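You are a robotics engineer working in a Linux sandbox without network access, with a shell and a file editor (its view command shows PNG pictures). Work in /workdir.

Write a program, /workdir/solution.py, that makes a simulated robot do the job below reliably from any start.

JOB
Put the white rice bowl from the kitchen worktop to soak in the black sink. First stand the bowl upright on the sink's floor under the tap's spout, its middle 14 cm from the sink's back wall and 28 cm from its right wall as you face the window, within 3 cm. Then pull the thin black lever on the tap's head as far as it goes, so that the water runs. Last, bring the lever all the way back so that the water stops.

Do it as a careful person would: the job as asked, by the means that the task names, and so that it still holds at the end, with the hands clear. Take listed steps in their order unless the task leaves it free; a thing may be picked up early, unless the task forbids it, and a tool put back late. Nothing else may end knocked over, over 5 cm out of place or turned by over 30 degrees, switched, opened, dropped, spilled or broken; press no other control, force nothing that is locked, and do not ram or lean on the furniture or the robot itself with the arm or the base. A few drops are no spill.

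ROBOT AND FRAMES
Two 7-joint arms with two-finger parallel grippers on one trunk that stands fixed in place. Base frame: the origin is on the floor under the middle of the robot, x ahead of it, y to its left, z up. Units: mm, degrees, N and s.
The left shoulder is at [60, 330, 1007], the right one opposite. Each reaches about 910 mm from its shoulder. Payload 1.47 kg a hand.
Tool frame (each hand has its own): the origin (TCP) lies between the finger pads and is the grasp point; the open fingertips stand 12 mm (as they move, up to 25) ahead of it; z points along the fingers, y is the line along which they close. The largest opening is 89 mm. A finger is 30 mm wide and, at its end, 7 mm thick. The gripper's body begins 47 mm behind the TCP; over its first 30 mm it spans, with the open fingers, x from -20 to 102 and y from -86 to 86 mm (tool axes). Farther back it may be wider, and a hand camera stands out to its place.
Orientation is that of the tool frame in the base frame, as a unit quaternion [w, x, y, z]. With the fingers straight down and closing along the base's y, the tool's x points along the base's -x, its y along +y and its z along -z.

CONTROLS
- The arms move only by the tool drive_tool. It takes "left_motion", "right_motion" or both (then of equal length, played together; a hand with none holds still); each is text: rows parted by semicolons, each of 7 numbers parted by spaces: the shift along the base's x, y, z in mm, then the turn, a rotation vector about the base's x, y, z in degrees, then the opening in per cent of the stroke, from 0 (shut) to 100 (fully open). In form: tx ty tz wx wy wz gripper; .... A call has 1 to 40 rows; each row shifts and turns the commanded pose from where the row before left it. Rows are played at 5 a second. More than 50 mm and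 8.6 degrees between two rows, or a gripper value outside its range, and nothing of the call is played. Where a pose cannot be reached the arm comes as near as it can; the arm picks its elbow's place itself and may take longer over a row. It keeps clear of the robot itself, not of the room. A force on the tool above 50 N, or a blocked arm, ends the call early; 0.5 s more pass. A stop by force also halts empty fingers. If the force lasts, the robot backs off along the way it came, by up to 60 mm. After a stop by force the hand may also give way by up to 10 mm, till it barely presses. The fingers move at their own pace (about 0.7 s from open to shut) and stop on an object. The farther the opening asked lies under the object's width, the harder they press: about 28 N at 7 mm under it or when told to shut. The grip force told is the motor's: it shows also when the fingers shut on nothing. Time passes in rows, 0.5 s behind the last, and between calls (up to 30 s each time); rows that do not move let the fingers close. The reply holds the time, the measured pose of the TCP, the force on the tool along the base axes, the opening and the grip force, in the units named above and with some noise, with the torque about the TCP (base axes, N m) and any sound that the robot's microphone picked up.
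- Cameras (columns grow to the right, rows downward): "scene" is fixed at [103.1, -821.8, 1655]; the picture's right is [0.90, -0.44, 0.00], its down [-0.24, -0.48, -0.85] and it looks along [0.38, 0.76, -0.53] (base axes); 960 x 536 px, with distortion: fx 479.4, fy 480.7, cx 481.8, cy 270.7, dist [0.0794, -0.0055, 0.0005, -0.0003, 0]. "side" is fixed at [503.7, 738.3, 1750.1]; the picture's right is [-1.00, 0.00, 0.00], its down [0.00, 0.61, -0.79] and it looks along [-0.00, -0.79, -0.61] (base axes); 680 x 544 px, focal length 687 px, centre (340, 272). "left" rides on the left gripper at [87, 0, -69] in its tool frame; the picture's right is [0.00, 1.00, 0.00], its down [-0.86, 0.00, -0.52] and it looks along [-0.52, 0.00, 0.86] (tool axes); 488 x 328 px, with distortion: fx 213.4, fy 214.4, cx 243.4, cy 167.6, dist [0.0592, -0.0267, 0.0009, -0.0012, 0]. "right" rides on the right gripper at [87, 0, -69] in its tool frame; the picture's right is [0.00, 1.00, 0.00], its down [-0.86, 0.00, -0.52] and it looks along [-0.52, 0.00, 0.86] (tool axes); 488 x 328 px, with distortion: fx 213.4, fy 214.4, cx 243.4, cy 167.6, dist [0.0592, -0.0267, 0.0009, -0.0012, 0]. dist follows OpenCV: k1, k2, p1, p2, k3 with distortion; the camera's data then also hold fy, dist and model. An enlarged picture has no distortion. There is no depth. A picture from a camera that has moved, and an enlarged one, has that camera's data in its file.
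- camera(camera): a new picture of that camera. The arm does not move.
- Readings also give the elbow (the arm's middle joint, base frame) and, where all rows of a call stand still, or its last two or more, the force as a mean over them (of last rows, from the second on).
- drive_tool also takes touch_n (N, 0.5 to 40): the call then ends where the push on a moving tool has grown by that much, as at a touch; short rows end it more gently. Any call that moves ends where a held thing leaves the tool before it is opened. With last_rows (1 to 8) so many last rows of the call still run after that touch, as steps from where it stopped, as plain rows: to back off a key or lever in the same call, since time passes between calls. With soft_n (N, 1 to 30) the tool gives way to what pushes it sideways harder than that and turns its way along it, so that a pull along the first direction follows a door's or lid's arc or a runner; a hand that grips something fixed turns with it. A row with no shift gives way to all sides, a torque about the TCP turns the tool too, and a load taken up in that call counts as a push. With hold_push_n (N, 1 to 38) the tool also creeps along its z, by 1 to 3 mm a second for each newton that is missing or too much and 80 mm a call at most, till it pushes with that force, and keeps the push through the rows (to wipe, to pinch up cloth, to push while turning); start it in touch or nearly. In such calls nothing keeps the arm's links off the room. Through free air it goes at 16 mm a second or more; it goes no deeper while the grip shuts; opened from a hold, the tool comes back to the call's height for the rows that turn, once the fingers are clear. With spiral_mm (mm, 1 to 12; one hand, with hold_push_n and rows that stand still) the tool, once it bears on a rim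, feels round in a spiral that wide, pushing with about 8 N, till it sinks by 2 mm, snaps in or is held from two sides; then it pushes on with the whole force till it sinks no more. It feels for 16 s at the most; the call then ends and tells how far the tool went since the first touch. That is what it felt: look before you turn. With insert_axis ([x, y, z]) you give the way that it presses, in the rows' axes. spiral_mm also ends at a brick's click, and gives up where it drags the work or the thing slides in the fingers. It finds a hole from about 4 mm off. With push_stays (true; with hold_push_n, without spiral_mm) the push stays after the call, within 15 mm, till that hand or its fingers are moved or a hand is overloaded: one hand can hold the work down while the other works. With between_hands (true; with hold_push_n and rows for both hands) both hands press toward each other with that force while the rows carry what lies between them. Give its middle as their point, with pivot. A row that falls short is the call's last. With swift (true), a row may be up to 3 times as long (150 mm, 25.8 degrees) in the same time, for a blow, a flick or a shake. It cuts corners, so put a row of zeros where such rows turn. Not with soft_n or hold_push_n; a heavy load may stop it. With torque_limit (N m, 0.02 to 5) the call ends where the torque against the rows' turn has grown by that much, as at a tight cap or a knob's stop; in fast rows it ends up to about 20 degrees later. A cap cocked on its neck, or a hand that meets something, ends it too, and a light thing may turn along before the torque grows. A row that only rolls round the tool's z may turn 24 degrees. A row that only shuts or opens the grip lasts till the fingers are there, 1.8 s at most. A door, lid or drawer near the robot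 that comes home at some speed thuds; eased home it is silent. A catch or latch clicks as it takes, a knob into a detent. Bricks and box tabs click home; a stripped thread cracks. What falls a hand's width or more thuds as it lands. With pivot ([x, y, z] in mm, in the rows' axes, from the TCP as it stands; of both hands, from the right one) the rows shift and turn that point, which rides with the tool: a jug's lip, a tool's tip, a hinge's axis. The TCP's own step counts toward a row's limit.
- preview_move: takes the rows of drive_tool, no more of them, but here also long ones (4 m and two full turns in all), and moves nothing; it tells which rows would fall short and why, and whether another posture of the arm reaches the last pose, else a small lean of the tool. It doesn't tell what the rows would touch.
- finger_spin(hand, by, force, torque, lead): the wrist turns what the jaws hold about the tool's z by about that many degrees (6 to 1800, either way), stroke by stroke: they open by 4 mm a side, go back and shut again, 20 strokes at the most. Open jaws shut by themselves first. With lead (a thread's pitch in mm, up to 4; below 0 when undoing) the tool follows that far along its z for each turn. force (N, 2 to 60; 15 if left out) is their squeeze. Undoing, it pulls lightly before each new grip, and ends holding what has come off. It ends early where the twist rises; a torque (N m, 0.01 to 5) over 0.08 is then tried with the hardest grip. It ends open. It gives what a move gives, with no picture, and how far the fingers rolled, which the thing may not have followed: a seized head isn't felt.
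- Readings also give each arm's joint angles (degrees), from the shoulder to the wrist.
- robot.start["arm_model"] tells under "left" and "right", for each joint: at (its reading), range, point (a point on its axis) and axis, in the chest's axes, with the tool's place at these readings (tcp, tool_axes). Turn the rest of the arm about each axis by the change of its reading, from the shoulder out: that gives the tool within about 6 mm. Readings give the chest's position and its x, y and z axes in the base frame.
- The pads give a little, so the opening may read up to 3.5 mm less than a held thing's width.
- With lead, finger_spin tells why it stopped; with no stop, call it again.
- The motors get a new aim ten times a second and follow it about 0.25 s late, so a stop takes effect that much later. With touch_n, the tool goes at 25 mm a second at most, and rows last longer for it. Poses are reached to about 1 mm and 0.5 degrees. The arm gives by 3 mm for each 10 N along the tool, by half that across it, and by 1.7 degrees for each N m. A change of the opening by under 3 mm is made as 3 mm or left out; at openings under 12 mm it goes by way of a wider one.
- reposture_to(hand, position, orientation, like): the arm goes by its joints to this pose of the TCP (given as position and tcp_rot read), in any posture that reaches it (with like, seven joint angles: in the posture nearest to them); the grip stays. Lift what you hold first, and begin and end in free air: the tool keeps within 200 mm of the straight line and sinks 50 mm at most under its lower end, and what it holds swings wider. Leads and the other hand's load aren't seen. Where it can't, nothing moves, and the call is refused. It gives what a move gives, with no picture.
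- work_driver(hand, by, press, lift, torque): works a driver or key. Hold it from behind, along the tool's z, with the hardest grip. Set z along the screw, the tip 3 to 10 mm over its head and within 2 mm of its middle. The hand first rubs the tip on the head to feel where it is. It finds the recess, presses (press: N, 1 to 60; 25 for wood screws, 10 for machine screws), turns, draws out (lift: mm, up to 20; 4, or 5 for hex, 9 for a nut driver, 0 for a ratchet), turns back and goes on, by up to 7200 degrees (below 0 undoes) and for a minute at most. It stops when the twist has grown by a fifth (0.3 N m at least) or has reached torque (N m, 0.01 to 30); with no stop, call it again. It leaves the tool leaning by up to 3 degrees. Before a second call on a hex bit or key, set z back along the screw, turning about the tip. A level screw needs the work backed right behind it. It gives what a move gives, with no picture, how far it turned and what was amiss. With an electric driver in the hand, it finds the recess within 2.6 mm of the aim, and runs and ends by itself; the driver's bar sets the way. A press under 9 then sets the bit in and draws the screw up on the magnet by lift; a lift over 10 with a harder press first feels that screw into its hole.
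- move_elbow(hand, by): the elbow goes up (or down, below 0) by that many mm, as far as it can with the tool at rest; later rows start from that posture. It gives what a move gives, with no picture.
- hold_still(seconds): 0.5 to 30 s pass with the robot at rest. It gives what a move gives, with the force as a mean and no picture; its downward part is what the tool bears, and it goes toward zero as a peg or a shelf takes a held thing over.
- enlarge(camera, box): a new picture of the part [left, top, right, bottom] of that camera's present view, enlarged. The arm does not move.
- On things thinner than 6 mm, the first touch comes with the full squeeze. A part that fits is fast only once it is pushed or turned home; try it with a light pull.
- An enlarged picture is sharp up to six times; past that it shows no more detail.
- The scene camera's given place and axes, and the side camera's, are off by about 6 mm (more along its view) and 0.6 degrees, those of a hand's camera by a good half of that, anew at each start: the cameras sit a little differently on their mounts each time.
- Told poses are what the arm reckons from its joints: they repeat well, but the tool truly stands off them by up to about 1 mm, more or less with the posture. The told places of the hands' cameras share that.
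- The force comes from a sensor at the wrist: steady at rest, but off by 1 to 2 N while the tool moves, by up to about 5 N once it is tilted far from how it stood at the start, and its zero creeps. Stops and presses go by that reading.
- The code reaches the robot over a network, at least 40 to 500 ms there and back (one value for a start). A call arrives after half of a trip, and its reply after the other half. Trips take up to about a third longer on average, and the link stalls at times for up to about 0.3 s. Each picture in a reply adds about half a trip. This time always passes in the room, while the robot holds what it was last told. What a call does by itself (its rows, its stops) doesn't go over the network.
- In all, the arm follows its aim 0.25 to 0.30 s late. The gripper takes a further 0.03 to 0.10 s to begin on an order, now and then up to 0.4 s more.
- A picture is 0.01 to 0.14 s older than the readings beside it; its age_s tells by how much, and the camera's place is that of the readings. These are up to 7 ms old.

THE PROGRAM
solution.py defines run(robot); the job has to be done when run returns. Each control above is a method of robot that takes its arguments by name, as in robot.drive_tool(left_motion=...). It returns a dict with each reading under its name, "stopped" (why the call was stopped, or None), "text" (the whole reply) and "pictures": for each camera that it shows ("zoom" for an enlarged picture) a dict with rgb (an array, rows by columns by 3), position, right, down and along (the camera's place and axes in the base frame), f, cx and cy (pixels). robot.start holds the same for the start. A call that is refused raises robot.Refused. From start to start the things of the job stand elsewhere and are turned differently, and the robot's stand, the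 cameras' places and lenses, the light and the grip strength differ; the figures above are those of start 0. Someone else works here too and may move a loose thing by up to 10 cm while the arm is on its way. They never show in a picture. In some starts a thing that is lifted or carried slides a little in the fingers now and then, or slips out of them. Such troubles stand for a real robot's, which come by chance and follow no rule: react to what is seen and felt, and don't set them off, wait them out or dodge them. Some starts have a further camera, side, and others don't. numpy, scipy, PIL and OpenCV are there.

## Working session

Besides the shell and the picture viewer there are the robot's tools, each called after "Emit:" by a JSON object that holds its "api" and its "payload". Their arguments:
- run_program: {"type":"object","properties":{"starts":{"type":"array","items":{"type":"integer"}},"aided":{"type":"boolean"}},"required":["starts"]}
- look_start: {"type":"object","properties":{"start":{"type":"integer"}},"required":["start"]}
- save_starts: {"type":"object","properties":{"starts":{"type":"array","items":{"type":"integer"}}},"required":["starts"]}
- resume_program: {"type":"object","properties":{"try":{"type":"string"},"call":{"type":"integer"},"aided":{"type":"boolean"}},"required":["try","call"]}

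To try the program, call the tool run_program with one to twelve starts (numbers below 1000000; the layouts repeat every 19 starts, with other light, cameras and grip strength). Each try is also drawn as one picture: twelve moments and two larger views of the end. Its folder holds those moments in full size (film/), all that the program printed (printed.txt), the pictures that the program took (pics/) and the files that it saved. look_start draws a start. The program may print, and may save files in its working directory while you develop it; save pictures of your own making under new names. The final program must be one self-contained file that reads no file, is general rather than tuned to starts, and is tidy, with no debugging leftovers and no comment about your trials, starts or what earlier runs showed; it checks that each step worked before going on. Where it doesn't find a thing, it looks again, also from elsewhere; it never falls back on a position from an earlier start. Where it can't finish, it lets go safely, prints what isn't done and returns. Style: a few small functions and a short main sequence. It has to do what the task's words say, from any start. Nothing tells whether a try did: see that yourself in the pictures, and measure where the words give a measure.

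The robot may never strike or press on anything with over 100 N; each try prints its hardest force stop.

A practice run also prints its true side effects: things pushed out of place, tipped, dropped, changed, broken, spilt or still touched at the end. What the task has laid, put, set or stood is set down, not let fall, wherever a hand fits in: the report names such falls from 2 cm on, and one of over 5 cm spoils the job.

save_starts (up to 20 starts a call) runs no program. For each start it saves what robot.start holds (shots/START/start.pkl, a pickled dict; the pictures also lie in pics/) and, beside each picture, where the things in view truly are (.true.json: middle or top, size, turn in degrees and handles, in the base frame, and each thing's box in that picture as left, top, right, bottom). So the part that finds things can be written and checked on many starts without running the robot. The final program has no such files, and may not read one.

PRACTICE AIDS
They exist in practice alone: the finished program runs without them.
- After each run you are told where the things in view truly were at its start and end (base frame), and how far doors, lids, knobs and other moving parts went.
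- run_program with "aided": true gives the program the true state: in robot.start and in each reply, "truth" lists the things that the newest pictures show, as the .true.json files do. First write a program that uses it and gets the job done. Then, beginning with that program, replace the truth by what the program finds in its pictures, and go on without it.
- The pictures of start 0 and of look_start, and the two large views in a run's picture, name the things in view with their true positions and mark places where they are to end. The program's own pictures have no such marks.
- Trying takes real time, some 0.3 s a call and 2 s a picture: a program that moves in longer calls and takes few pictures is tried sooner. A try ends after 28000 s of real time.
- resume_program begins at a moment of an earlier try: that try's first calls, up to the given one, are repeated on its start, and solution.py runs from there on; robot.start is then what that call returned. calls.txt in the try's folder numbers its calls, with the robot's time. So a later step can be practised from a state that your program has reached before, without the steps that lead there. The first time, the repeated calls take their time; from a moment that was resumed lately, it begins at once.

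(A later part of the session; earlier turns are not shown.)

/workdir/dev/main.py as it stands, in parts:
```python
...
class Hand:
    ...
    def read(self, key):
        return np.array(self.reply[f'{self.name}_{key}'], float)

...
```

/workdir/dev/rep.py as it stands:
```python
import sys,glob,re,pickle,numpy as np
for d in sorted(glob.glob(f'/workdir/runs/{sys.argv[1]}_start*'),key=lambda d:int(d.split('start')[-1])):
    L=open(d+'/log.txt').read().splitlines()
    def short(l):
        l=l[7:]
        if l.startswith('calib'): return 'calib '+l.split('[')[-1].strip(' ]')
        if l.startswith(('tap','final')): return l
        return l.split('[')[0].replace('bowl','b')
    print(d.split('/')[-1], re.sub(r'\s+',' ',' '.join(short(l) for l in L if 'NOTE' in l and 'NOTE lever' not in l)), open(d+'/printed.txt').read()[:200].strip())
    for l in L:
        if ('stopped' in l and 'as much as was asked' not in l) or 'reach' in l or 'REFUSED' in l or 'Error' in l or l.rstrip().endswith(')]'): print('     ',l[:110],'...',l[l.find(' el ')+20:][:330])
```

```bash
cd /workdir; python3 dev/rep.py 022 | cut -c1-480; python3 - <<'E'
import glob,re,numpy as np
for d in sorted(glob.glob('/workdir/runs/022_start*')):
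    L=open(d+'/log.txt').read().splitlines()
    i=[k for k,l in enumerate(L) if "'soft_n': 2" in l]
    Q=np.array([re.search(r' q \[(.*?)\]',l).group(1).split() for l in L[i[0]:] if ' q [' in l][:16],int)
    print(d[-12:],int(d.split('start')[-1])%19,L[i[0]].split()[2],'q5',Q[:,4].min(),Q[:,4].max(),'q6',Q[:,5].min(),Q[:,5].max(),'q7',Q[:,6].min(),Q[:,6].max())
E
grep -v NOTE runs/022_start4/log.txt | sed -n '30,50p' | cut -c1-200
```

```text
022_start4 VEER 12 sink 1.68 b 2.17 calib 0.76 grip -34.04 -1 b 0.99 b 0.91 b 1.0 grip -35.99 -1 b 0.99 b 0.9 b 0.85 b 1.0 tap 0.83 [-3.65 0.51 -0.78 -0.67] tap 0.83 [-2.68 0.87 -0.97 -0.38] swung 41.85 1.0 swung -0.7 1.0 tap 0.84 [-3.81 0.08 -1.08 -0.96] b 0.83 final [-6.37 2.04 0. ] 0.0 
      32 drive left 12 {} t 80.3 p [ 664.3  236.5 1259.9] F [-0.4 -0.2 -0.1] w 31.6 q [-164  -29  175   34  172  -63 ...  (([851.0, 207.0, 804.0], 0), -0.0) stopped in row 12 (left hand): the arm was blocked; the commanded pose is now the measured one [('stops so far', '1')]
      33 drive left 5 {} t 81.9 p [ 664.2  236.5 1260. ] F [-0.2 -0.2 -0.3] w 31.6 q [-164  -29  175   34  172  -63  ...  (([851.0, 207.0, 804.0], 0), -0.0)  [('stops so far', '1')]
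      34 drive left 4 {} t 83.3 p [ 627.9  237.1 1286.1] F [-0.2 -0.2 -0.6] w 31.6 q [-162  -21  174   41  171  -64  ...  (([851.0, 207.0, 804.0], 0), -0.0)  [('stops so far', '1')]
      35 drive left 4 {} t 84.7 p [ 541.6  238.  1346.6] F [ 0.1  0.1 -0.6] w 31.6 q [-148  -12  159   42  173  -73  ...  (([851.0, 207.0, 804.0], 0), -0.0)  [('stops so far', '1')]
      36 drive left 8 {} t 87.5 p [ 691.4  240.6 1225.4] F [-0.5 -0.4 -0.1] w 88.8 q [-150   -5  161   88  167  -13  ...  (([851.0, 207.0, 804.0], 0), -0.0)  [('stops so far', '1')]
      38 drive left 7 {} t 90.7 p [ 742.6  219.  1261.3] F [-0.4 -0.5 -0.6] w 32.4 q [-148  -39  146   32  172  -46  ...  (([851.0, 207.0, 804.0], 0), -0.0)  [('left hand out of reach, approached as far as the arm can', 'row 5 (row 5: the arm is stretched; short by 4.0 mm and 1.0 degrees)'), ('stops so far', '1')]
      39 drive left 1 {} t 91.5 p [ 742.7  219.5 1261.3] F [-0.5 -0.3 -0.7] w 32.4 q [-148  -39  146   32  172  -46  ...  (([851.0, 207.0, 804.0], 0), -0.0)  [('stops so far', '1')]
      40 repos left 1 {} t 96.9 p [ 384.9  275.3 1286.9] F [-0.2 -0.9 -0.2] w 32.4 q [  9 -13   1  75   0 118   0] e ...  (([851.0, 207.0, 804.0], 0), -0.0)  [('stops so far', '1')]
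      41 drive left 13 {} t 100.1 p [ 758.7  212.7 1272.9] F [-0.3  0.1 -0.5] w 32.4 q [  7  12   8  83 -61  32  86] ...  (([851.0, 207.0, 804.0], 0), -0.0)  [('stops so far', '1')]
      42 drive left 4 {} t 102.3 p [ 854.7  236.5 1236.3] F [-0.5  0.  -0.6] w 32.4 q [  5  33   7  60 -57  31  80]  ...  (([851.0, 207.0, 804.0], 0), -0.0)  [('stops so far', '1')]
      43 drive left 9 {'touch_n': 5} t 104.9 p [ 894.2  247.8 1219.9] F [-0.4  0.1 -0.3] w 32.4 q [  5  46   9  43 - ...  (([851.0, 207.0, 804.0], 0), -0.0)  [('stops so far', '1')]
      44 drive left 5 {'soft_n': 2} t 106.9 p [ 894.7  244.8 1221.1] F [-0.3 -2.5  1. ] w 9.6 q [  5  46   9  42 -53 ...  (([851.0, 207.0, 804.0], 0), 0.1)  [('stops so far', '1')]
      45 drive left 17 {'soft_n': 3} t 111.0 p [ 867.2  225.7 1235.4] F [ 2.2 -1.2 -4.4] w 9.6 q [  26   37  -25   6 ...  (([851.0, 207.0, 804.0], 0), 32.6)  [('stops so far', '1')]
      46 drive left 2 {} t 112.0 p [ 866.   224.9 1235.5] F [ 1.   0.  -4.3] w 9.6 q [  27   37  -25   65 -122   29  ...  (([851.0, 207.0, 804.0], 0), 33.8)  [('stops so far', '1')]
      47 drive left 2 {} t 113.1 p [ 864.6  223.7 1235.7] F [ 0.6  0.4 -4.2] w 9.6 q [  28   37  -26   66 -125   31  ...  (([851.0, 207.0, 804.0], 0), 35.5)  [('stops so far', '1')]
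      48 drive left 2 {} t 114.1 p [ 863.   222.7 1236. ] F [ 1.6  0.3 -3.8] w 9.6 q [  28   37  -26   67 -127   33  ...  (([851.0, 207.0, 804.0], 0), 37.0)  [('stops so far', '1')]
      49 drive left 2 {} t 115.1 p [ 861.3  221.7 1236. ] F [ 1.4  0.3 -3.4] w 9.6 q [  29   37  -26   68 -129   34  ...  (([851.0, 207.0, 804.0], 0), 38.6)  [('stops so far', '1')]
      50 drive left 2 {} t 116.2 p [ 860.   221.  1236.1] F [ 1.3 -0.3 -3.5] w 9.6 q [  30   36  -26   69 -131   36  ...  (([851.0, 207.0, 804.0], 0), 40.0)  [('stops so far', '1')]
      51 drive left 2 {} t 117.2 p [ 860.1  221.  1236. ] F [ 6.  -0.2 -2.7] w 9.6 q [  30   37  -27   69 -132   37  ...  (([851.0, 207.0, 804.0], 0), 40.0)  [('stops so far', '1')]
      52 drive left 5 {'soft_n': 3} t 118.8 p [ 860.2  221.  1236. ] F [-1.9  1.8 -2.6] w 9.6 q [  30   37  -26   69 ...  (([851.0, 207.0, 804.0], 0), 40.0)  [('stops so far', '1')]
      53 drive left 17 {'soft_n': 3} t 122.9 p [ 889.3  241.2 1225.8] F [1.  2.  3.9] w 9.6 q [  9  42   0  50 -63   ...  (([851.0, 207.0, 804.0], 0), 7.2)  [('stops so far', '1')]
      54 drive left 2 {} t 123.9 p [ 890.3  242.1 1225. ] F [2.5 1.3 4.5] w 9.6 q [  8  42   1  49 -61  28  83] el [ ...  (([851.0, 207.0, 804.0], 0), 5.8)  [('stops so far', '1')]
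      55 drive left 2 {} t 124.9 p [ 891.5  242.9 1224. ] F [1.7 1.7 4.1] w 9.6 q [  8  43   2  48 -59  29  80] el [ ...  (([851.0, 207.0, 804.0], 0), 4.5)  [('stops so far', '1')]
      56 drive left 2 {} t 126.0 p [ 892.6  243.8 1222.8] F [2.1 1.9 3.8] w 9.6 q [  7  44   4  46 -57  31  77] el [ ...  (([851.0, 207.0, 804.0], 0), 2.9)  [('stops so far', '1')]
      57 drive left 2 {} t 127.0 p [ 893.8  244.3 1221.9] F [2.  2.1 4.3] w 9.6 q [  7  45   6  44 -55  32  74] el [ ...  (([851.0, 207.0, 804.0], 0), 1.4)  [('stops so far', '1')]
      58 drive left 2 {} t 128.0 p [ 894.7  244.9 1220.7] F [1.1 1.7 3.4] w 9.6 q [  6  46   7  42 -53  34  72] el [ ...  (([851.0, 207.0, 804.0], 0), -0.0)  [('stops so far', '1')]
      59 drive left 2 {} t 129.0 p [ 894.8  244.9 1220.8] F [-11.4   2.1   0.9] w 9.6 q [  6  47   8  40 -51  36  70 ...  (([851.0, 207.0, 804.0], 0), -0.0)  [('stops so far', '1')]
      60 drive left 5 {'soft_n': 3} t 130.7 p [ 894.7  244.9 1220.8] F [-7.4  1.2  0.6] w 9.6 q [  6  47   8  41 -51 ...  (([851.0, 207.0, 804.0], 0), -0.0)  [('stops so far', '1')]
      61 drive left 5 {} t 133.7 p [ 894.7  244.9 1220.7] F [-0.5 -0.1 -0.6] w 32.0 q [  6  47   8  41 -51  35  70]  ...  (([851.0, 207.0, 804.0], 0), 0.0)  [('stops so far', '1')]
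      62 drive left 3 {} t 135.7 p [ 856.2  236.3 1235.1] F [-0.2  0.  -0.1] w 32.0 q [  7  34   6  59 -55  32  78]  ...  (([851.0, 207.0, 804.0], 0), 0.0)  [('stops so far', '1')]
      63 drive left 3 {} t 137.6 p [ 761.4  210.8 1272.9] F [-0.5  0.  -0.2] w 32.0 q [ 10  13   5  81 -59  34  85]  ...  (([851.0, 207.0, 804.0], 0), 0.0)  [('stops so far', '1')]
      64 drive left 7 {} t 140.1 p [ 691.6  241.1 1225.8] F [-0.3 -0.1 -0.3] w 88.4 q [  0   0  -2 107 -82  -8  79]  ...  (([851.0, 207.0, 804.0], 0), 0.0)  [('stops so far', '1')]
      66 drive left 7 {} t 145.9 p [ 584.6  176.5 1346.5] F [-0.3  0.1 -0.1] w 0.0 q [ 67 -13 -42  84 -15  61   9] e ...  (([851.0, 207.0, 804.0], 0), 0.0)  [('stops so far', '1')]
022_start10 VEER 24 sink 1.06 b 1.89 calib 0.75 grip 22.48 -1 b 1.0 b 0.89 b 0.86 b 0.99 tap 0.81 [-0.19 1.36 -0.58 0.69] swung 41.42 1.0 swung -0.96 1.0 tap 0.83 [ 0.12 2.29 -0.49 0.62] b 0.85 final [-3.63 0.21 0. ] 0.0 
022_start15 VEER 12 sink 1.32 b 2.0 calib 0.79 grip 4.66 -1 b 0.99 b 0.87 b 0.96 grip 5.54 -1 b 0.99 b 0.91 b 0.86 b 0.99 tap 0.82 [ 0.41 0.79 -0.73 -0.12] swung 41.71 1.0 swung -0.66 1.0 tap 0.83 [-2.58 -0.77 -0.54 -1.02] b 0.87 final [-4.92 -0.07 0. ] 0.0 
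022_start16 VEER 24 sink 1.68 b 2.36 calib 0.73 grip 24.06 -1 b 0.98 b 0.97 b 0.98 grip 28.17 -1 b 0.99 b 0.91 b 0.82 b 0.99 tap 0.83 [ 2.19 0.5 -0.5 0.37] swung 40.3 1.0 swung -0.61 1.0 tap 0.85 [ 4.54 1.42 -0.65 0.33] b 0.93 final [-3.91 -3.36 0. ] 0.0 
022_start34 VEER 24 sink 1.49 b 2.87 calib 0.77 grip 4.66 -1 b 0.98 b 0.9 b 0.85 b 0.99 tap 0.87 [ 2.68 1.43 -0.07 0.78] swung 42.55 1.0 swung -0.55 1.0 tap 0.85 [ 2.24 1.39 -0.16 0.84] b 0.88 final [-5.4 3.13 0. ] 0.0 
022_start53 VEER 12 sink 1.29 b 2.23 calib 0.77 grip 4.22 -1 b 0.98 b 0.9 b 0.85 b 1.0 tap 0.81 [ 3.31 0.62 -0.01 1.57] swung 41.8 1.0 swung -0.59 1.0 tap 0.82 [ 1.66 -0.15 0.17 1.19] b 0.9 final [-3.64 -1.55 0. ] 0.0 
/022_start10 10 left q5 46 55 q6 2 34 q7 26 40
/022_start15 15 left q5 26 48 q6 -58 7 q7 -2 10
/022_start16 16 right q5 -37 -8 q6 -26 16 q7 -36 -14
/022_start34 15 left q5 45 50 q6 -43 17 q7 7 12
s/022_start4 4 left q5 -132 -51 q6 27 37 q7 70 153
/022_start53 15 left q5 25 40 q6 -58 4 q7 4 15
30 drive left 1 {} t 72.8 p [ 748.7  216.1 1264.8] F [-0.3  0.1 -0.1] w 31.6 q [  18   43   21   26  117  -55 -115] el [ 278  239 1188] (([851.0, 207.0, 804.0], 0), -0.0)  
31 repos left 1 {} t 76.3 p [ 378.3  272.8 1271.1] F [ 0.1 -0.6 -0.1] w 31.6 q [-128    4  142   66  176  -96 -175] el [  97  335 1302] (([851.0, 207.0, 804.0], 0), -0.0)  
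32 drive left 12 {} t 80.3 p [ 664.3  236.5 1259.9] F [-0.4 -0.2 -0.1] w 31.6 q [-164  -29  175   34  172  -63 -146] el [ 242  284 1238] (([851.0, 207.0, 804.0], 0), -0.0) stopped in row 12 (left hand
33 drive left 5 {} t 81.9 p [ 664.2  236.5 1260. ] F [-0.2 -0.2 -0.3] w 31.6 q [-164  -29  175   34  172  -63 -146] el [ 242  284 1238] (([851.0, 207.0, 804.0], 0), -0.0)  [('stops so far', '1')]
34 drive left 4 {} t 83.3 p [ 627.9  237.1 1286.1] F [-0.2 -0.2 -0.6] w 31.6 q [-162  -21  174   41  171  -64 -146] el [ 209  288 1261] (([851.0, 207.0, 804.0], 0), -0.0)  [('stops so far', '1')]
35 drive left 4 {} t 84.7 p [ 541.6  238.  1346.6] F [ 0.1  0.1 -0.6] w 31.6 q [-148  -12  159   42  173  -73 -146] el [ 162  288 1284] (([851.0, 207.0, 804.0], 0), -0.0)  [('stops so far', '1')]
36 drive left 8 {} t 87.5 p [ 691.4  240.6 1225.4] F [-0.5 -0.4 -0.1] w 88.8 q [-150   -5  161   88  167  -13 -165] el [ 132  309 1295] (([851.0, 207.0, 804.0], 0), -0.0)  [('stops so far', '1')]
37 camera left t None (([851.0, 207.0, 804.0], 0), -0.0)
38 drive left 7 {} t 90.7 p [ 742.6  219.  1261.3] F [-0.4 -0.5 -0.6] w 32.4 q [-148  -39  146   32  172  -46 -135] el [ 262  240 1206] (([851.0, 207.0, 804.0], 0), -0.0)  [('left hand out of reach, a
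39 drive left 1 {} t 91.5 p [ 742.7  219.5 1261.3] F [-0.5 -0.3 -0.7] w 32.4 q [-148  -39  146   32  172  -46 -135] el [ 261  240 1207] (([851.0, 207.0, 804.0], 0), -0.0)  [('stops so far', '1')]
40 repos left 1 {} t 96.9 p [ 384.9  275.3 1286.9] F [-0.2 -0.9 -0.2] w 32.4 q [  9 -13   1  75   0 118   0] el [  47  331 1304] (([851.0, 207.0, 804.0], 0), -0.0)  [('stops so far', '1')]
41 drive left 13 {} t 100.1 p [ 758.7  212.7 1272.9] F [-0.3  0.1 -0.5] w 32.4 q [  7  12   8  83 -61  32  86] el [ 170  309 1283] (([851.0, 207.0, 804.0], 0), -0.0)  [('stops so far', '1')]
42 drive left 4 {} t 102.3 p [ 854.7  236.5 1236.3] F [-0.5  0.  -0.6] w 32.4 q [  5  33   7  60 -57  31  80] el [ 261  304 1225] (([851.0, 207.0, 804.0], 0), -0.0)  [('stops so far', '1')]
43 drive left 9 {'touch_n': 5} t 104.9 p [ 894.2  247.8 1219.9] F [-0.4  0.1 -0.3] w 32.4 q [  5  46   9  43 -53  33  72] el [ 304  300 1175] (([851.0, 207.0, 804.0], 0), -0.0)  [('stops so far', '1')
44 drive left 5 {'soft_n': 2} t 106.9 p [ 894.7  244.8 1221.1] F [-0.3 -2.5  1. ] w 9.6 q [  5  46   9  42 -53  34  72] el [ 305  299 1173] (([851.0, 207.0, 804.0], 0), 0.1)  [('stops so far', '1')]
45 drive left 17 {'soft_n': 3} t 111.0 p [ 867.2  225.7 1235.4] F [ 2.2 -1.2 -4.4] w 9.6 q [  26   37  -25   64 -120   28  144] el [ 262  254 1212] (([851.0, 207.0, 804.0], 0), 32.6)  [('stops so far'
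46 drive left 2 {} t 112.0 p [ 866.   224.9 1235.5] F [ 1.   0.  -4.3] w 9.6 q [  27   37  -25   65 -122   29  146] el [ 261  252 1213] (([851.0, 207.0, 804.0], 0), 33.8)  [('stops so far', '1')]
47 drive left 2 {} t 113.1 p [ 864.6  223.7 1235.7] F [ 0.6  0.4 -4.2] w 9.6 q [  28   37  -26   66 -125   31  148] el [ 259  250 1213] (([851.0, 207.0, 804.0], 0), 35.5)  [('stops so far', '1')]
48 drive left 2 {} t 114.1 p [ 863.   222.7 1236. ] F [ 1.6  0.3 -3.8] w 9.6 q [  28   37  -26   67 -127   33  150] el [ 258  249 1214] (([851.0, 207.0, 804.0], 0), 37.0)  [('stops so far', '1')]
49 drive left 2 {} t 115.1 p [ 861.3  221.7 1236. ] F [ 1.4  0.3 -3.4] w 9.6 q [  29   37  -26   68 -129   34  151] el [ 257  247 1214] (([851.0, 207.0, 804.0], 0), 38.6)  [('stops so far', '1')]
50 drive left 2 {} t 116.2 p [ 860.   221.  1236.1] F [ 1.3 -0.3 -3.5] w 9.6 q [  30   36  -26   69 -131   36  153] el [ 256  245 1214] (([851.0, 207.0, 804.0], 0), 40.0)  [('stops so far', '1')]
```

```bash
cd /workdir; grep -v NOTE runs/022_start4/log.txt | sed -n '19,32p' | cut -c1-600 | sed 's/((\[.*, -0.0)//'; tail -5 runs/022_start4/calls.txt; sed -n '29,33p' runs/022_start4/calls.txt
```

```text
19 drive left 5 {} t 44.5 p [ 510.5 -148.   970.9] F [0.1 0.1 2.2] w 8.0 q [ 33  19  16 102 -21  33 -64] el [ 173  238 1267]   
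20 drive left 4 {} t 45.9 p [ 509.3 -147.5  998.6] F [ 0.  -0.3 -1.7] w 8.0 q [ 32  18  18  99 -17  39 -67] el [ 169  242 1269]   
21 drive left 23 {} t 51.3 p [805.6 213.5 845.4] F [ 0.2  0.2 -1.8] w 8.0 q [  2  48   9  78 -12  28 -82] el [ 311  312 1165]   
22 drive left 18 {'touch_n': 3} t 55.4 p [806.6 213.4 817.2] F [ 0.4 -0.1  0.2] w 8.0 q [  2  51   8  78 -13  25 -82] el [ 319  311 1153]  stopped in row 17 (left hand): the force on the tool changed by as much as was asked; the commanded pose now lies on the row's line, as far along as the tool got 
23 drive left 5 {} t 57.2 p [805.9 213.1 817.2] F [ 0.  -0.1  0.2] w 35.2 q [  2  50   8  78 -13  25 -82] el [ 319  311 1153]   
24 drive left 4 {} t 58.8 p [782.5 217.4 861.5] F [ 0.  -0.3 -0.2] w 35.2 q [  1  42  10  86 -12  26 -82] el [ 293  317 1192]   
25 drive left 3 {} t 60.1 p [751.6 222.4 923.7] F [-0.1 -0.4 -0.2] w 35.2 q [ -1  31  12  94 -11  30 -83] el [ 253  323 1233]   
26 camera left t None 
27 drive left 22 {} t 66.0 p [ 690.6  239.3 1225.9] F [-0.6 -0.1 -0.5] w 88.8 q [ -2  -1  20 112  59 -12 -55] el [ 105  314 1301]   
28 camera left t None 
29 drive left 7 {} t 71.6 p [ 748.6  216.1 1264.8] F [-0.1  0.1 -0.1] w 31.6 q [  18   43   21   26  117  -55 -115] el [ 278  239 1188]   
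30 drive left 1 {} t 72.8 p [ 748.7  216.1 1264.8] F [-0.3  0.1 -0.1] w 31.6 q [  18   43   21   26  117  -55 -115] el [ 278  239 1188]   
31 repos left 1 {} t 76.3 p [ 378.3  272.8 1271.1] F [ 0.1 -0.6 -0.1] w 31.6 q [-128    4  142   66  176  -96 -175] el [  97  335 1302]   
32 drive left 12 {} t 80.3 p [ 664.3  236.5 1259.9] F [-0.4 -0.2 -0.1] w 31.6 q [-164  -29  175   34  172  -63 -146] el [ 242  284 1238]  stopped in row 12 (left hand): the arm was blocked; the commanded pose is now the measured one [('stops so far', '1')]
63 137.6 s drive_tool
64 140.1 s drive_tool
65 140.2 s camera
66 145.9 s drive_tool
67 146.0 s camera
29 71.6 s drive_tool
30 72.8 s drive_tool
31 76.3 s reposture_to
32 80.3 s drive_tool
33 81.9 s drive_tool
```

View /workdir/runs/022_start4/film.png

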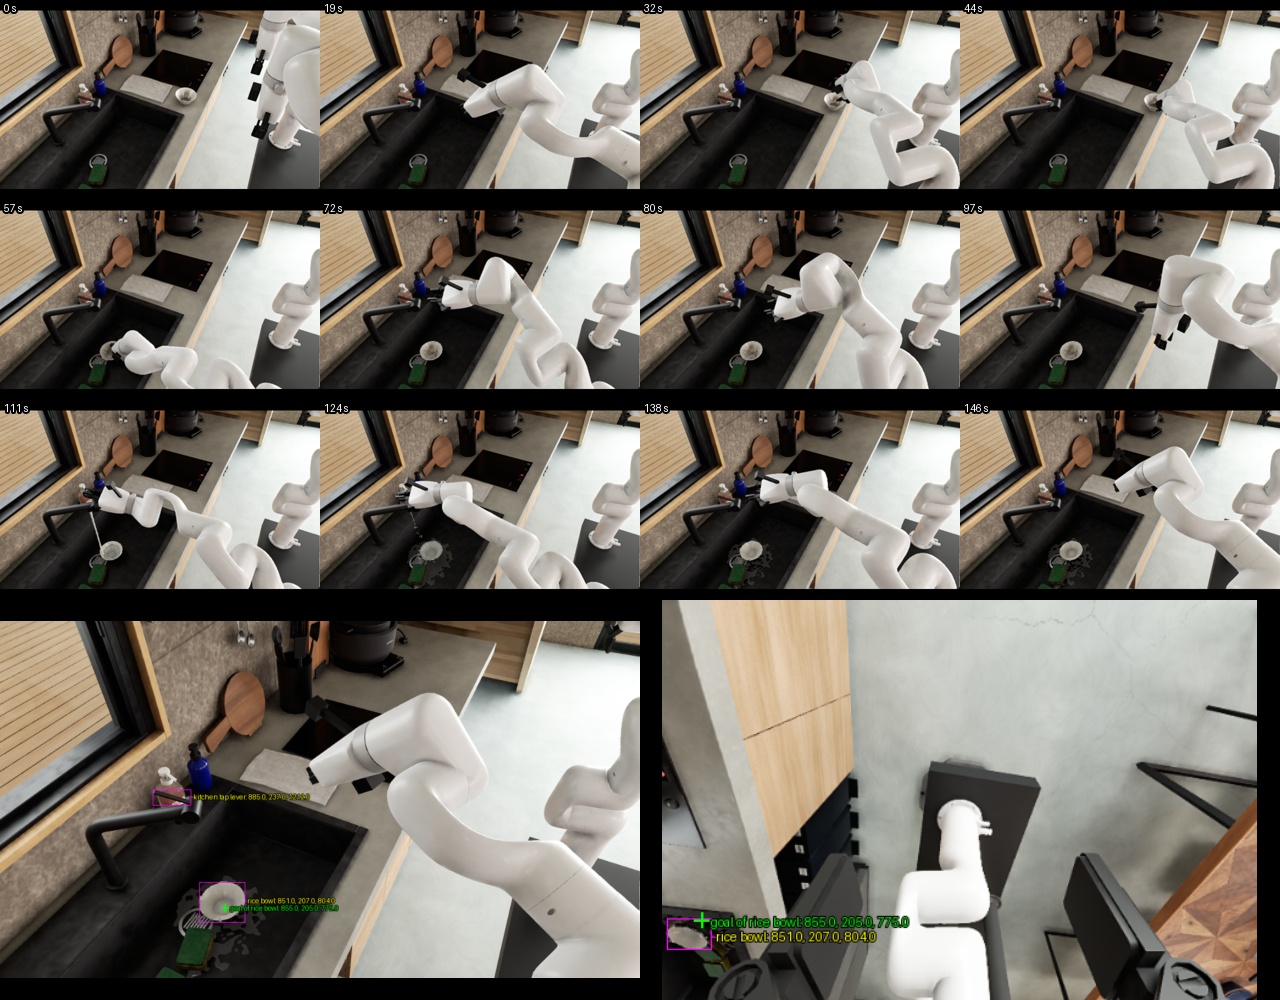

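```bash
cd /workdir/dev; cp main.py main_v6.py; cat main.py harness.py > ../solution.py; cat > rep4.py <<'E'
import glob,re,sys,numpy as np
for d in sorted(sum((glob.glob(f'/workdir/runs/{r}_start*') for r in sys.argv[1:]),[]),key=lambda d:int(d.split('start')[-1])%19):
    L=open(d+'/log.txt').read().splitlines()
    i=[k for k,l in enumerate(L) if "'soft_n': 2" in l]; t=[k for k,l in enumerate(L) if 'NOTE tap' in l]
    if not i: continue
    q=lambda l:np.array(re.search(r' q \[(.*?)\]',l).group(1).split(),int)
    e=[k for k,l in enumerate(L) if 'NOTE swung' in l]
    print(d.split('/')[-1].ljust(12),'%2d'%(int(d.split('start')[-1])%19),L[i[0]].split()[2][0],'view',q(L[t[0]-2])[[1,4,5]],'grip',q(L[i[0]])[[1,3,4,5,6]],'open',q(L[e[0]-1])[[1,4,5,6]] if e else '','taps',len(t),'repos',sum(' repos ' in l for l in L[t[0]:]))
E
python3 rep4.py 012 018 021
```

```text
012_start0    0 r view [ -6 -78  64] grip [ 19  89  37   4 -34] open [ 37   0 -60 -33] taps 2 repos 0
021_start133  0 r view [ -6 -78  62] grip [ 19  90  36   3 -33] open [ 37  -2 -63 -28] taps 2 repos 0
018_start1    1 r view [ -8 -79  52] grip [ 22  85  34   4 -37] open [ 41  -3 -59 -33] taps 2 repos 0
021_start134  1 r view [ -8 -79  52] grip [ 22  85  32   3 -35] open [ 39  -2 -59 -30] taps 2 repos 0
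012_start2    2 l view [-31 -88  13] grip [  9  96 -58  10  95] open [   4 -148   44  161] taps 2 repos 0
018_start3    3 l view [-30 -88  13] grip [ 10  96 -58  10  96] open [   5 -148   45  161] taps 2 repos 0
012_start4    4 l view [  0 -83  -8] grip [42 54 -4 16 47] open [ 67  17 -30  60] taps 2 repos 0
018_start4    4 l view [ -1  51 -12] grip [60 46 70 29 16] open [ 84 168   5 -61] taps 3 repos 0
012_start5    5 l view [-34  42  -6] grip [-30  98  42   6  20] open [-38  32 -47  18] taps 2 repos 0
021_start119  5 l view [-33  43  -6] grip [-31  99  43   5  18] open [-38  32 -48  18] taps 2 repos 0
018_start6    6 l view [-32 -41  -7] grip [ 18  94 -85  26 106] open [   8 -149   49  154] taps 2 repos 0
012_start7    7 r view [ -8 -81  54] grip [ 24  84  43   6 -43] open [ 49  -3 -58 -49] taps 2 repos 0
012_start9    9 l view [-52  14  11] grip [-49  90  27  20  56] open [-85  29  -6  64] taps 2 repos 0
012_start10  10 l view [-46 -23   0] grip [-18 115 -22   1  73] open [-72   4 -39  80] taps 2 repos 0
021_start124 10 l view [-56  67  11] grip [-40 109  66  10   5] open [-31  37 -55  10] taps 2 repos 0
021_start125 11 l view [-35  69  -3] grip [-38  96  62  11   6] open [-30  33 -52   6] taps 2 repos 0
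021_start126 12 l view [-34  43  -6] grip [-30  99  39   5  21] open [-39  31 -46  20] taps 2 repos 0
021_start127 13 r view [ -7 -79  53] grip [ 23  84  34   3 -37] open [ 40  -2 -60 -32] taps 2 repos 0
021_start128 14 l view [-33  51  -6] grip [-32  97  49   7  14] open [-36  34 -47  13] taps 2 repos 0
012_start15  15 l view [-37  51  -1] grip [  8 104 -30  -1  54] open [  14 -172   42  166] taps 2 repos 0
018_start15  15 l view [-33  77  11] grip [ 10 102 -46   0  68] open [  16 -172   43  165] taps 2 repos 0
021_start129 15 l view [-33  81  12] grip [ 11 100 -56  -1  77] open [  11 -175   43  174] taps 2 repos 0
018_start16  16 r view [ -9 -78  51] grip [ 22  85  29   4 -33] open [ 38  -1 -59 -28] taps 2 repos 0
021_start130 16 r view [ -8 -80  52] grip [ 23  85  32   3 -35] open [ 41  -5 -59 -31] taps 2 repos 0
021_start131 17 r view [ -8 -80  52] grip [ 22  85  38   2 -41] open [ 41  -3 -60 -34] taps 2 repos 0
021_start132 18 r view [ -8 -79  52] grip [ 22  84  33   4 -36] open [ 43  -5 -58 -35] taps 2 repos 0
```

Emit:
{"api": "run_program", "payload": {"starts": [137,156,175,194,148,167]}}

```text
start 137: the program ran to its end; ended at 103 s after 47 calls; force stops 0; side effects: none; picture: runs/023_start137/film.png
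truly, at the start (base frame, mm): rice bowl middle [609.0, -198.0, 959.0], turned 0.0 degrees; kitchen sink top [795.0, 265.0, 775.0], turned -90.0 degrees; kitchen tap lever middle [885.0, 237.0, 1211.0], turned to -0.0 degrees (shut 0.0, open 40.0)
truly, at the end (base frame, mm): rice bowl middle [851.0, 207.0, 804.0], turned 27.0 degrees; kitchen sink top [795.0, 265.0, 775.0], turned -90.0 degrees; kitchen tap lever middle [885.0, 237.0, 1211.0], turned to -0.0 degrees (shut 0.0, open 40.0)
truly, parts that move: kitchen tap lever turns from 0 (shut) to 40 (open) degrees: -0 at the start, -0 to 40 on the way, -0 at the end; induction hob minus button slides from 0 (shut) to 3 (open) mm: -0 at the start, -0 to -0 on the way, -0 at the end; induction hob plus button slides from 0 (shut) to 3 (open) mm: -0 at the start, -0 to -0 on the way, -0 at the end; induction hob power button slides from 0 (shut) to 3 (open) mm: -0 at the start, -0 to -0 on the way, -0 at the end; plastic waste bin right lid turns from 0 (shut) to 84 (open) degrees: -0 at the start, -0 to -0 on the way, -0 at the end; plastic waste bin left lid turns from 0 (shut) to 84 (open) degrees: -0 at the start, -0 to -0 on the way, -0 at the end; can bin left lid turns from 0 (shut) to 84 (open) degrees: -0 at the start, -0 to -0 on the way, -0 at the end; dish soap pump slides from 0 (shut) to 13 (open) mm: -0 at the start, -0 to -0 on the way, -0 at the end

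start 156: the program ran to its end; ended at 108 s after 47 calls; force stops 0; side effects: none; picture: runs/023_start156/film.png
truly, at the start (base frame, mm): rice bowl middle [609.0, -198.0, 959.0], turned 0.0 degrees; kitchen sink top [795.0, 265.0, 775.0], turned -90.0 degrees; kitchen tap lever middle [885.0, 237.0, 1211.0], turned to -0.0 degrees (shut 0.0, open 40.0)
truly, at the end (base frame, mm): rice bowl middle [852.0, 210.0, 804.0], turned 27.0 degrees; kitchen sink top [795.0, 265.0, 775.0], turned -90.0 degrees; kitchen tap lever middle [885.0, 237.0, 1211.0], turned to -0.0 degrees (shut 0.0, open 40.0)
truly, parts that move: kitchen tap lever turns from 0 (shut) to 40 (open) degrees: -0 at the start, -0 to 40 on the way, -0 at the end; induction hob minus button slides from 0 (shut) to 3 (open) mm: -0 at the start, -0 to -0 on the way, -0 at the end; induction hob plus button slides from 0 (shut) to 3 (open) mm: -0 at the start, -0 to -0 on the way, -0 at the end; induction hob power button slides from 0 (shut) to 3 (open) mm: -0 at the start, -0 to -0 on the way, -0 at the end; plastic waste bin right lid turns from 0 (shut) to 84 (open) degrees: -0 at the start, -0 to -0 on the way, -0 at the end; plastic waste bin left lid turns from 0 (shut) to 84 (open) degrees: -0 at the start, -0 to -0 on the way, -0 at the end; can bin left lid turns from 0 (shut) to 84 (open) degrees: -0 at the start, -0 to -0 on the way, -0 at the end; dish soap pump slides from 0 (shut) to 13 (open) mm: -0 at the start, -0 to -0 on the way, -0 at the end

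start 175: the program ran to its end; ended at 109 s after 46 calls; force stops 0; side effects: none; picture: runs/023_start175/film.png
truly, at the start (base frame, mm): rice bowl middle [609.0, -198.0, 959.0], turned 0.0 degrees; kitchen sink top [795.0, 265.0, 775.0], turned -90.0 degrees; kitchen tap lever middle [885.0, 238.0, 1211.0], turned to -0.0 degrees (shut 0.0, open 40.0); induction hob minus button middle [600.0, -405.0, 936.0], slid to -0.0 (shut 0.0, open 3.0); induction hob plus button middle [600.0, -525.0, 936.0], slid to -0.0 (shut 0.0, open 3.0)
truly, at the end (base frame, mm): rice bowl middle [849.0, 205.0, 804.0], turned 25.0 degrees; kitchen sink top [795.0, 265.0, 775.0], turned -90.0 degrees; kitchen tap lever middle [885.0, 238.0, 1211.0], turned to -0.0 degrees (shut 0.0, open 40.0)
truly, parts that move: kitchen tap lever turns from 0 (shut) to 40 (open) degrees: -0 at the start, -0 to 40 on the way, -0 at the end; induction hob minus button slides from 0 (shut) to 3 (open) mm: -0 at the start, -0 to -0 on the way, -0 at the end; induction hob plus button slides from 0 (shut) to 3 (open) mm: -0 at the start, -0 to -0 on the way, -0 at the end; induction hob power button slides from 0 (shut) to 3 (open) mm: -0 at the start, -0 to -0 on the way, -0 at the end; plastic waste bin right lid turns from 0 (shut) to 84 (open) degrees: -0 at the start, -0 to -0 on the way, -0 at the end; plastic waste bin left lid turns from 0 (shut) to 84 (open) degrees: -0 at the start, -0 to -0 on the way, -0 at the end; can bin left lid turns from 0 (shut) to 84 (open) degrees: -0 at the start, -0 to -0 on the way, -0 at the end; dish soap pump slides from 0 (shut) to 13 (open) mm: -0 at the start, -0 to -0 on the way, -0 at the end

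start 194: the program ran to its end; ended at 113 s after 50 calls; force stops 0; side effects: none; picture: runs/023_start194/film.png
truly, at the start (base frame, mm): rice bowl middle [609.0, -198.0, 959.0], turned 0.0 degrees; kitchen sink top [795.0, 265.0, 775.0], turned -90.0 degrees; kitchen tap lever middle [885.0, 237.0, 1211.0], turned to -0.0 degrees (shut 0.0, open 40.0)
truly, at the end (base frame, mm): rice bowl middle [851.0, 209.0, 804.0], turned 27.0 degrees; kitchen sink top [795.0, 265.0, 775.0], turned -90.0 degrees; kitchen tap lever middle [885.0, 237.0, 1211.0], turned to -0.0 degrees (shut 0.0, open 40.0)
truly, parts that move: kitchen tap lever turns from 0 (shut) to 40 (open) degrees: -0 at the start, -0 to 40 on the way, -0 at the end; induction hob minus button slides from 0 (shut) to 3 (open) mm: -0 at the start, -0 to -0 on the way, -0 at the end; induction hob plus button slides from 0 (shut) to 3 (open) mm: -0 at the start, -0 to -0 on the way, -0 at the end; induction hob power button slides from 0 (shut) to 3 (open) mm: -0 at the start, -0 to -0 on the way, -0 at the end; plastic waste bin right lid turns from 0 (shut) to 84 (open) degrees: -0 at the start, -0 to -0 on the way, -0 at the end; plastic waste bin left lid turns from 0 (shut) to 84 (open) degrees: -0 at the start, -0 to -0 on the way, -0 at the end; can bin left lid turns from 0 (shut) to 84 (open) degrees: -0 at the start, -0 to -0 on the way, -0 at the end; dish soap pump slides from 0 (shut) to 13 (open) mm: -0 at the start, -0 to -0 on the way, -0 at the end

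start 148: the program ran to its end; ended at 99 s after 46 calls; force stops 0; side effects: none; picture: runs/023_start148/film.png
truly, at the start (base frame, mm): rice bowl middle [420.0, -30.0, 959.0], turned -90.0 degrees; kitchen sink top [645.0, 415.0, 775.0], turned -90.0 degrees; kitchen tap lever middle [735.0, 388.0, 1211.0], turned to -0.0 degrees (shut 0.0, open 40.0); induction hob plus button middle [450.0, -375.0, 936.0], slid to -0.0 (shut 0.0, open 3.0); induction hob minus button middle [450.0, -255.0, 936.0], slid to -0.0 (shut 0.0, open 3.0); induction hob power button middle [450.0, -440.0, 936.0], slid to -0.0 (shut 0.0, open 3.0)
truly, at the end (base frame, mm): rice bowl middle [701.0, 357.0, 804.0], turned -94.0 degrees; kitchen sink top [645.0, 415.0, 775.0], turned -90.0 degrees; kitchen tap lever middle [735.0, 388.0, 1211.0], turned to -0.0 degrees (shut 0.0, open 40.0)
truly, parts that move: kitchen tap lever turns from 0 (shut) to 40 (open) degrees: -0 at the start, -0 to 40 on the way, -0 at the end; induction hob plus button slides from 0 (shut) to 3 (open) mm: -0 at the start, -0 to -0 on the way, -0 at the end; induction hob minus button slides from 0 (shut) to 3 (open) mm: -0 at the start, -0 to -0 on the way, -0 at the end; induction hob power button slides from 0 (shut) to 3 (open) mm: -0 at the start, -0 to -0 on the way, -0 at the end; dish soap pump slides from 0 (shut) to 13 (open) mm: -0 at the start, -0 to -0 on the way, -0 at the end; can bin right lid turns from 0 (shut) to 84 (open) degrees: -0 at the start, -0 to -0 on the way, -0 at the end; hand soap pump slides from 0 (shut) to 13 (open) mm: -0 at the start, -0 to -0 on the way, -0 at the end; kitchen window handle turns from 0 (shut) to 85 (open) degrees: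 0 at the start, 0 to 0 on the way, 0 at the end

start 167: the program ran to its end; ended at 108 s after 47 calls; force stops 0; side effects: none; picture: runs/023_start167/film.png
truly, at the start (base frame, mm): rice bowl middle [420.0, -30.0, 959.0], turned -90.0 degrees; kitchen sink top [645.0, 415.0, 775.0], turned -90.0 degrees; kitchen tap lever middle [735.0, 388.0, 1211.0], turned to -0.0 degrees (shut 0.0, open 40.0); induction hob plus button middle [450.0, -375.0, 936.0], slid to -0.0 (shut 0.0, open 3.0); induction hob minus button middle [450.0, -255.0, 936.0], slid to -0.0 (shut 0.0, open 3.0); induction hob power button middle [450.0, -440.0, 936.0], slid to -0.0 (shut 0.0, open 3.0)
truly, at the end (base frame, mm): rice bowl middle [702.0, 356.0, 804.0], turned -97.0 degrees; kitchen sink top [645.0, 415.0, 775.0], turned -90.0 degrees; kitchen tap lever middle [735.0, 388.0, 1211.0], turned to -0.0 degrees (shut 0.0, open 40.0)
truly, parts that move: kitchen tap lever turns from 0 (shut) to 40 (open) degrees: -0 at the start, -0 to 40 on the way, -0 at the end; induction hob plus button slides from 0 (shut) to 3 (open) mm: -0 at the start, -0 to -0 on the way, -0 at the end; induction hob minus button slides from 0 (shut) to 3 (open) mm: -0 at the start, -0 to -0 on the way, -0 at the end; induction hob power button slides from 0 (shut) to 3 (open) mm: -0 at the start, -0 to -0 on the way, -0 at the end; dish soap pump slides from 0 (shut) to 13 (open) mm: -0 at the start, -0 to -0 on the way, -0 at the end; hand soap pump slides from 0 (shut) to 13 (open) mm: -0 at the start, -0 to -0 on the way, -0 at the end; kitchen window handle turns from 0 (shut) to 85 (open) degrees: 0 at the start, 0 to 0 on the way, 0 at the end
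```

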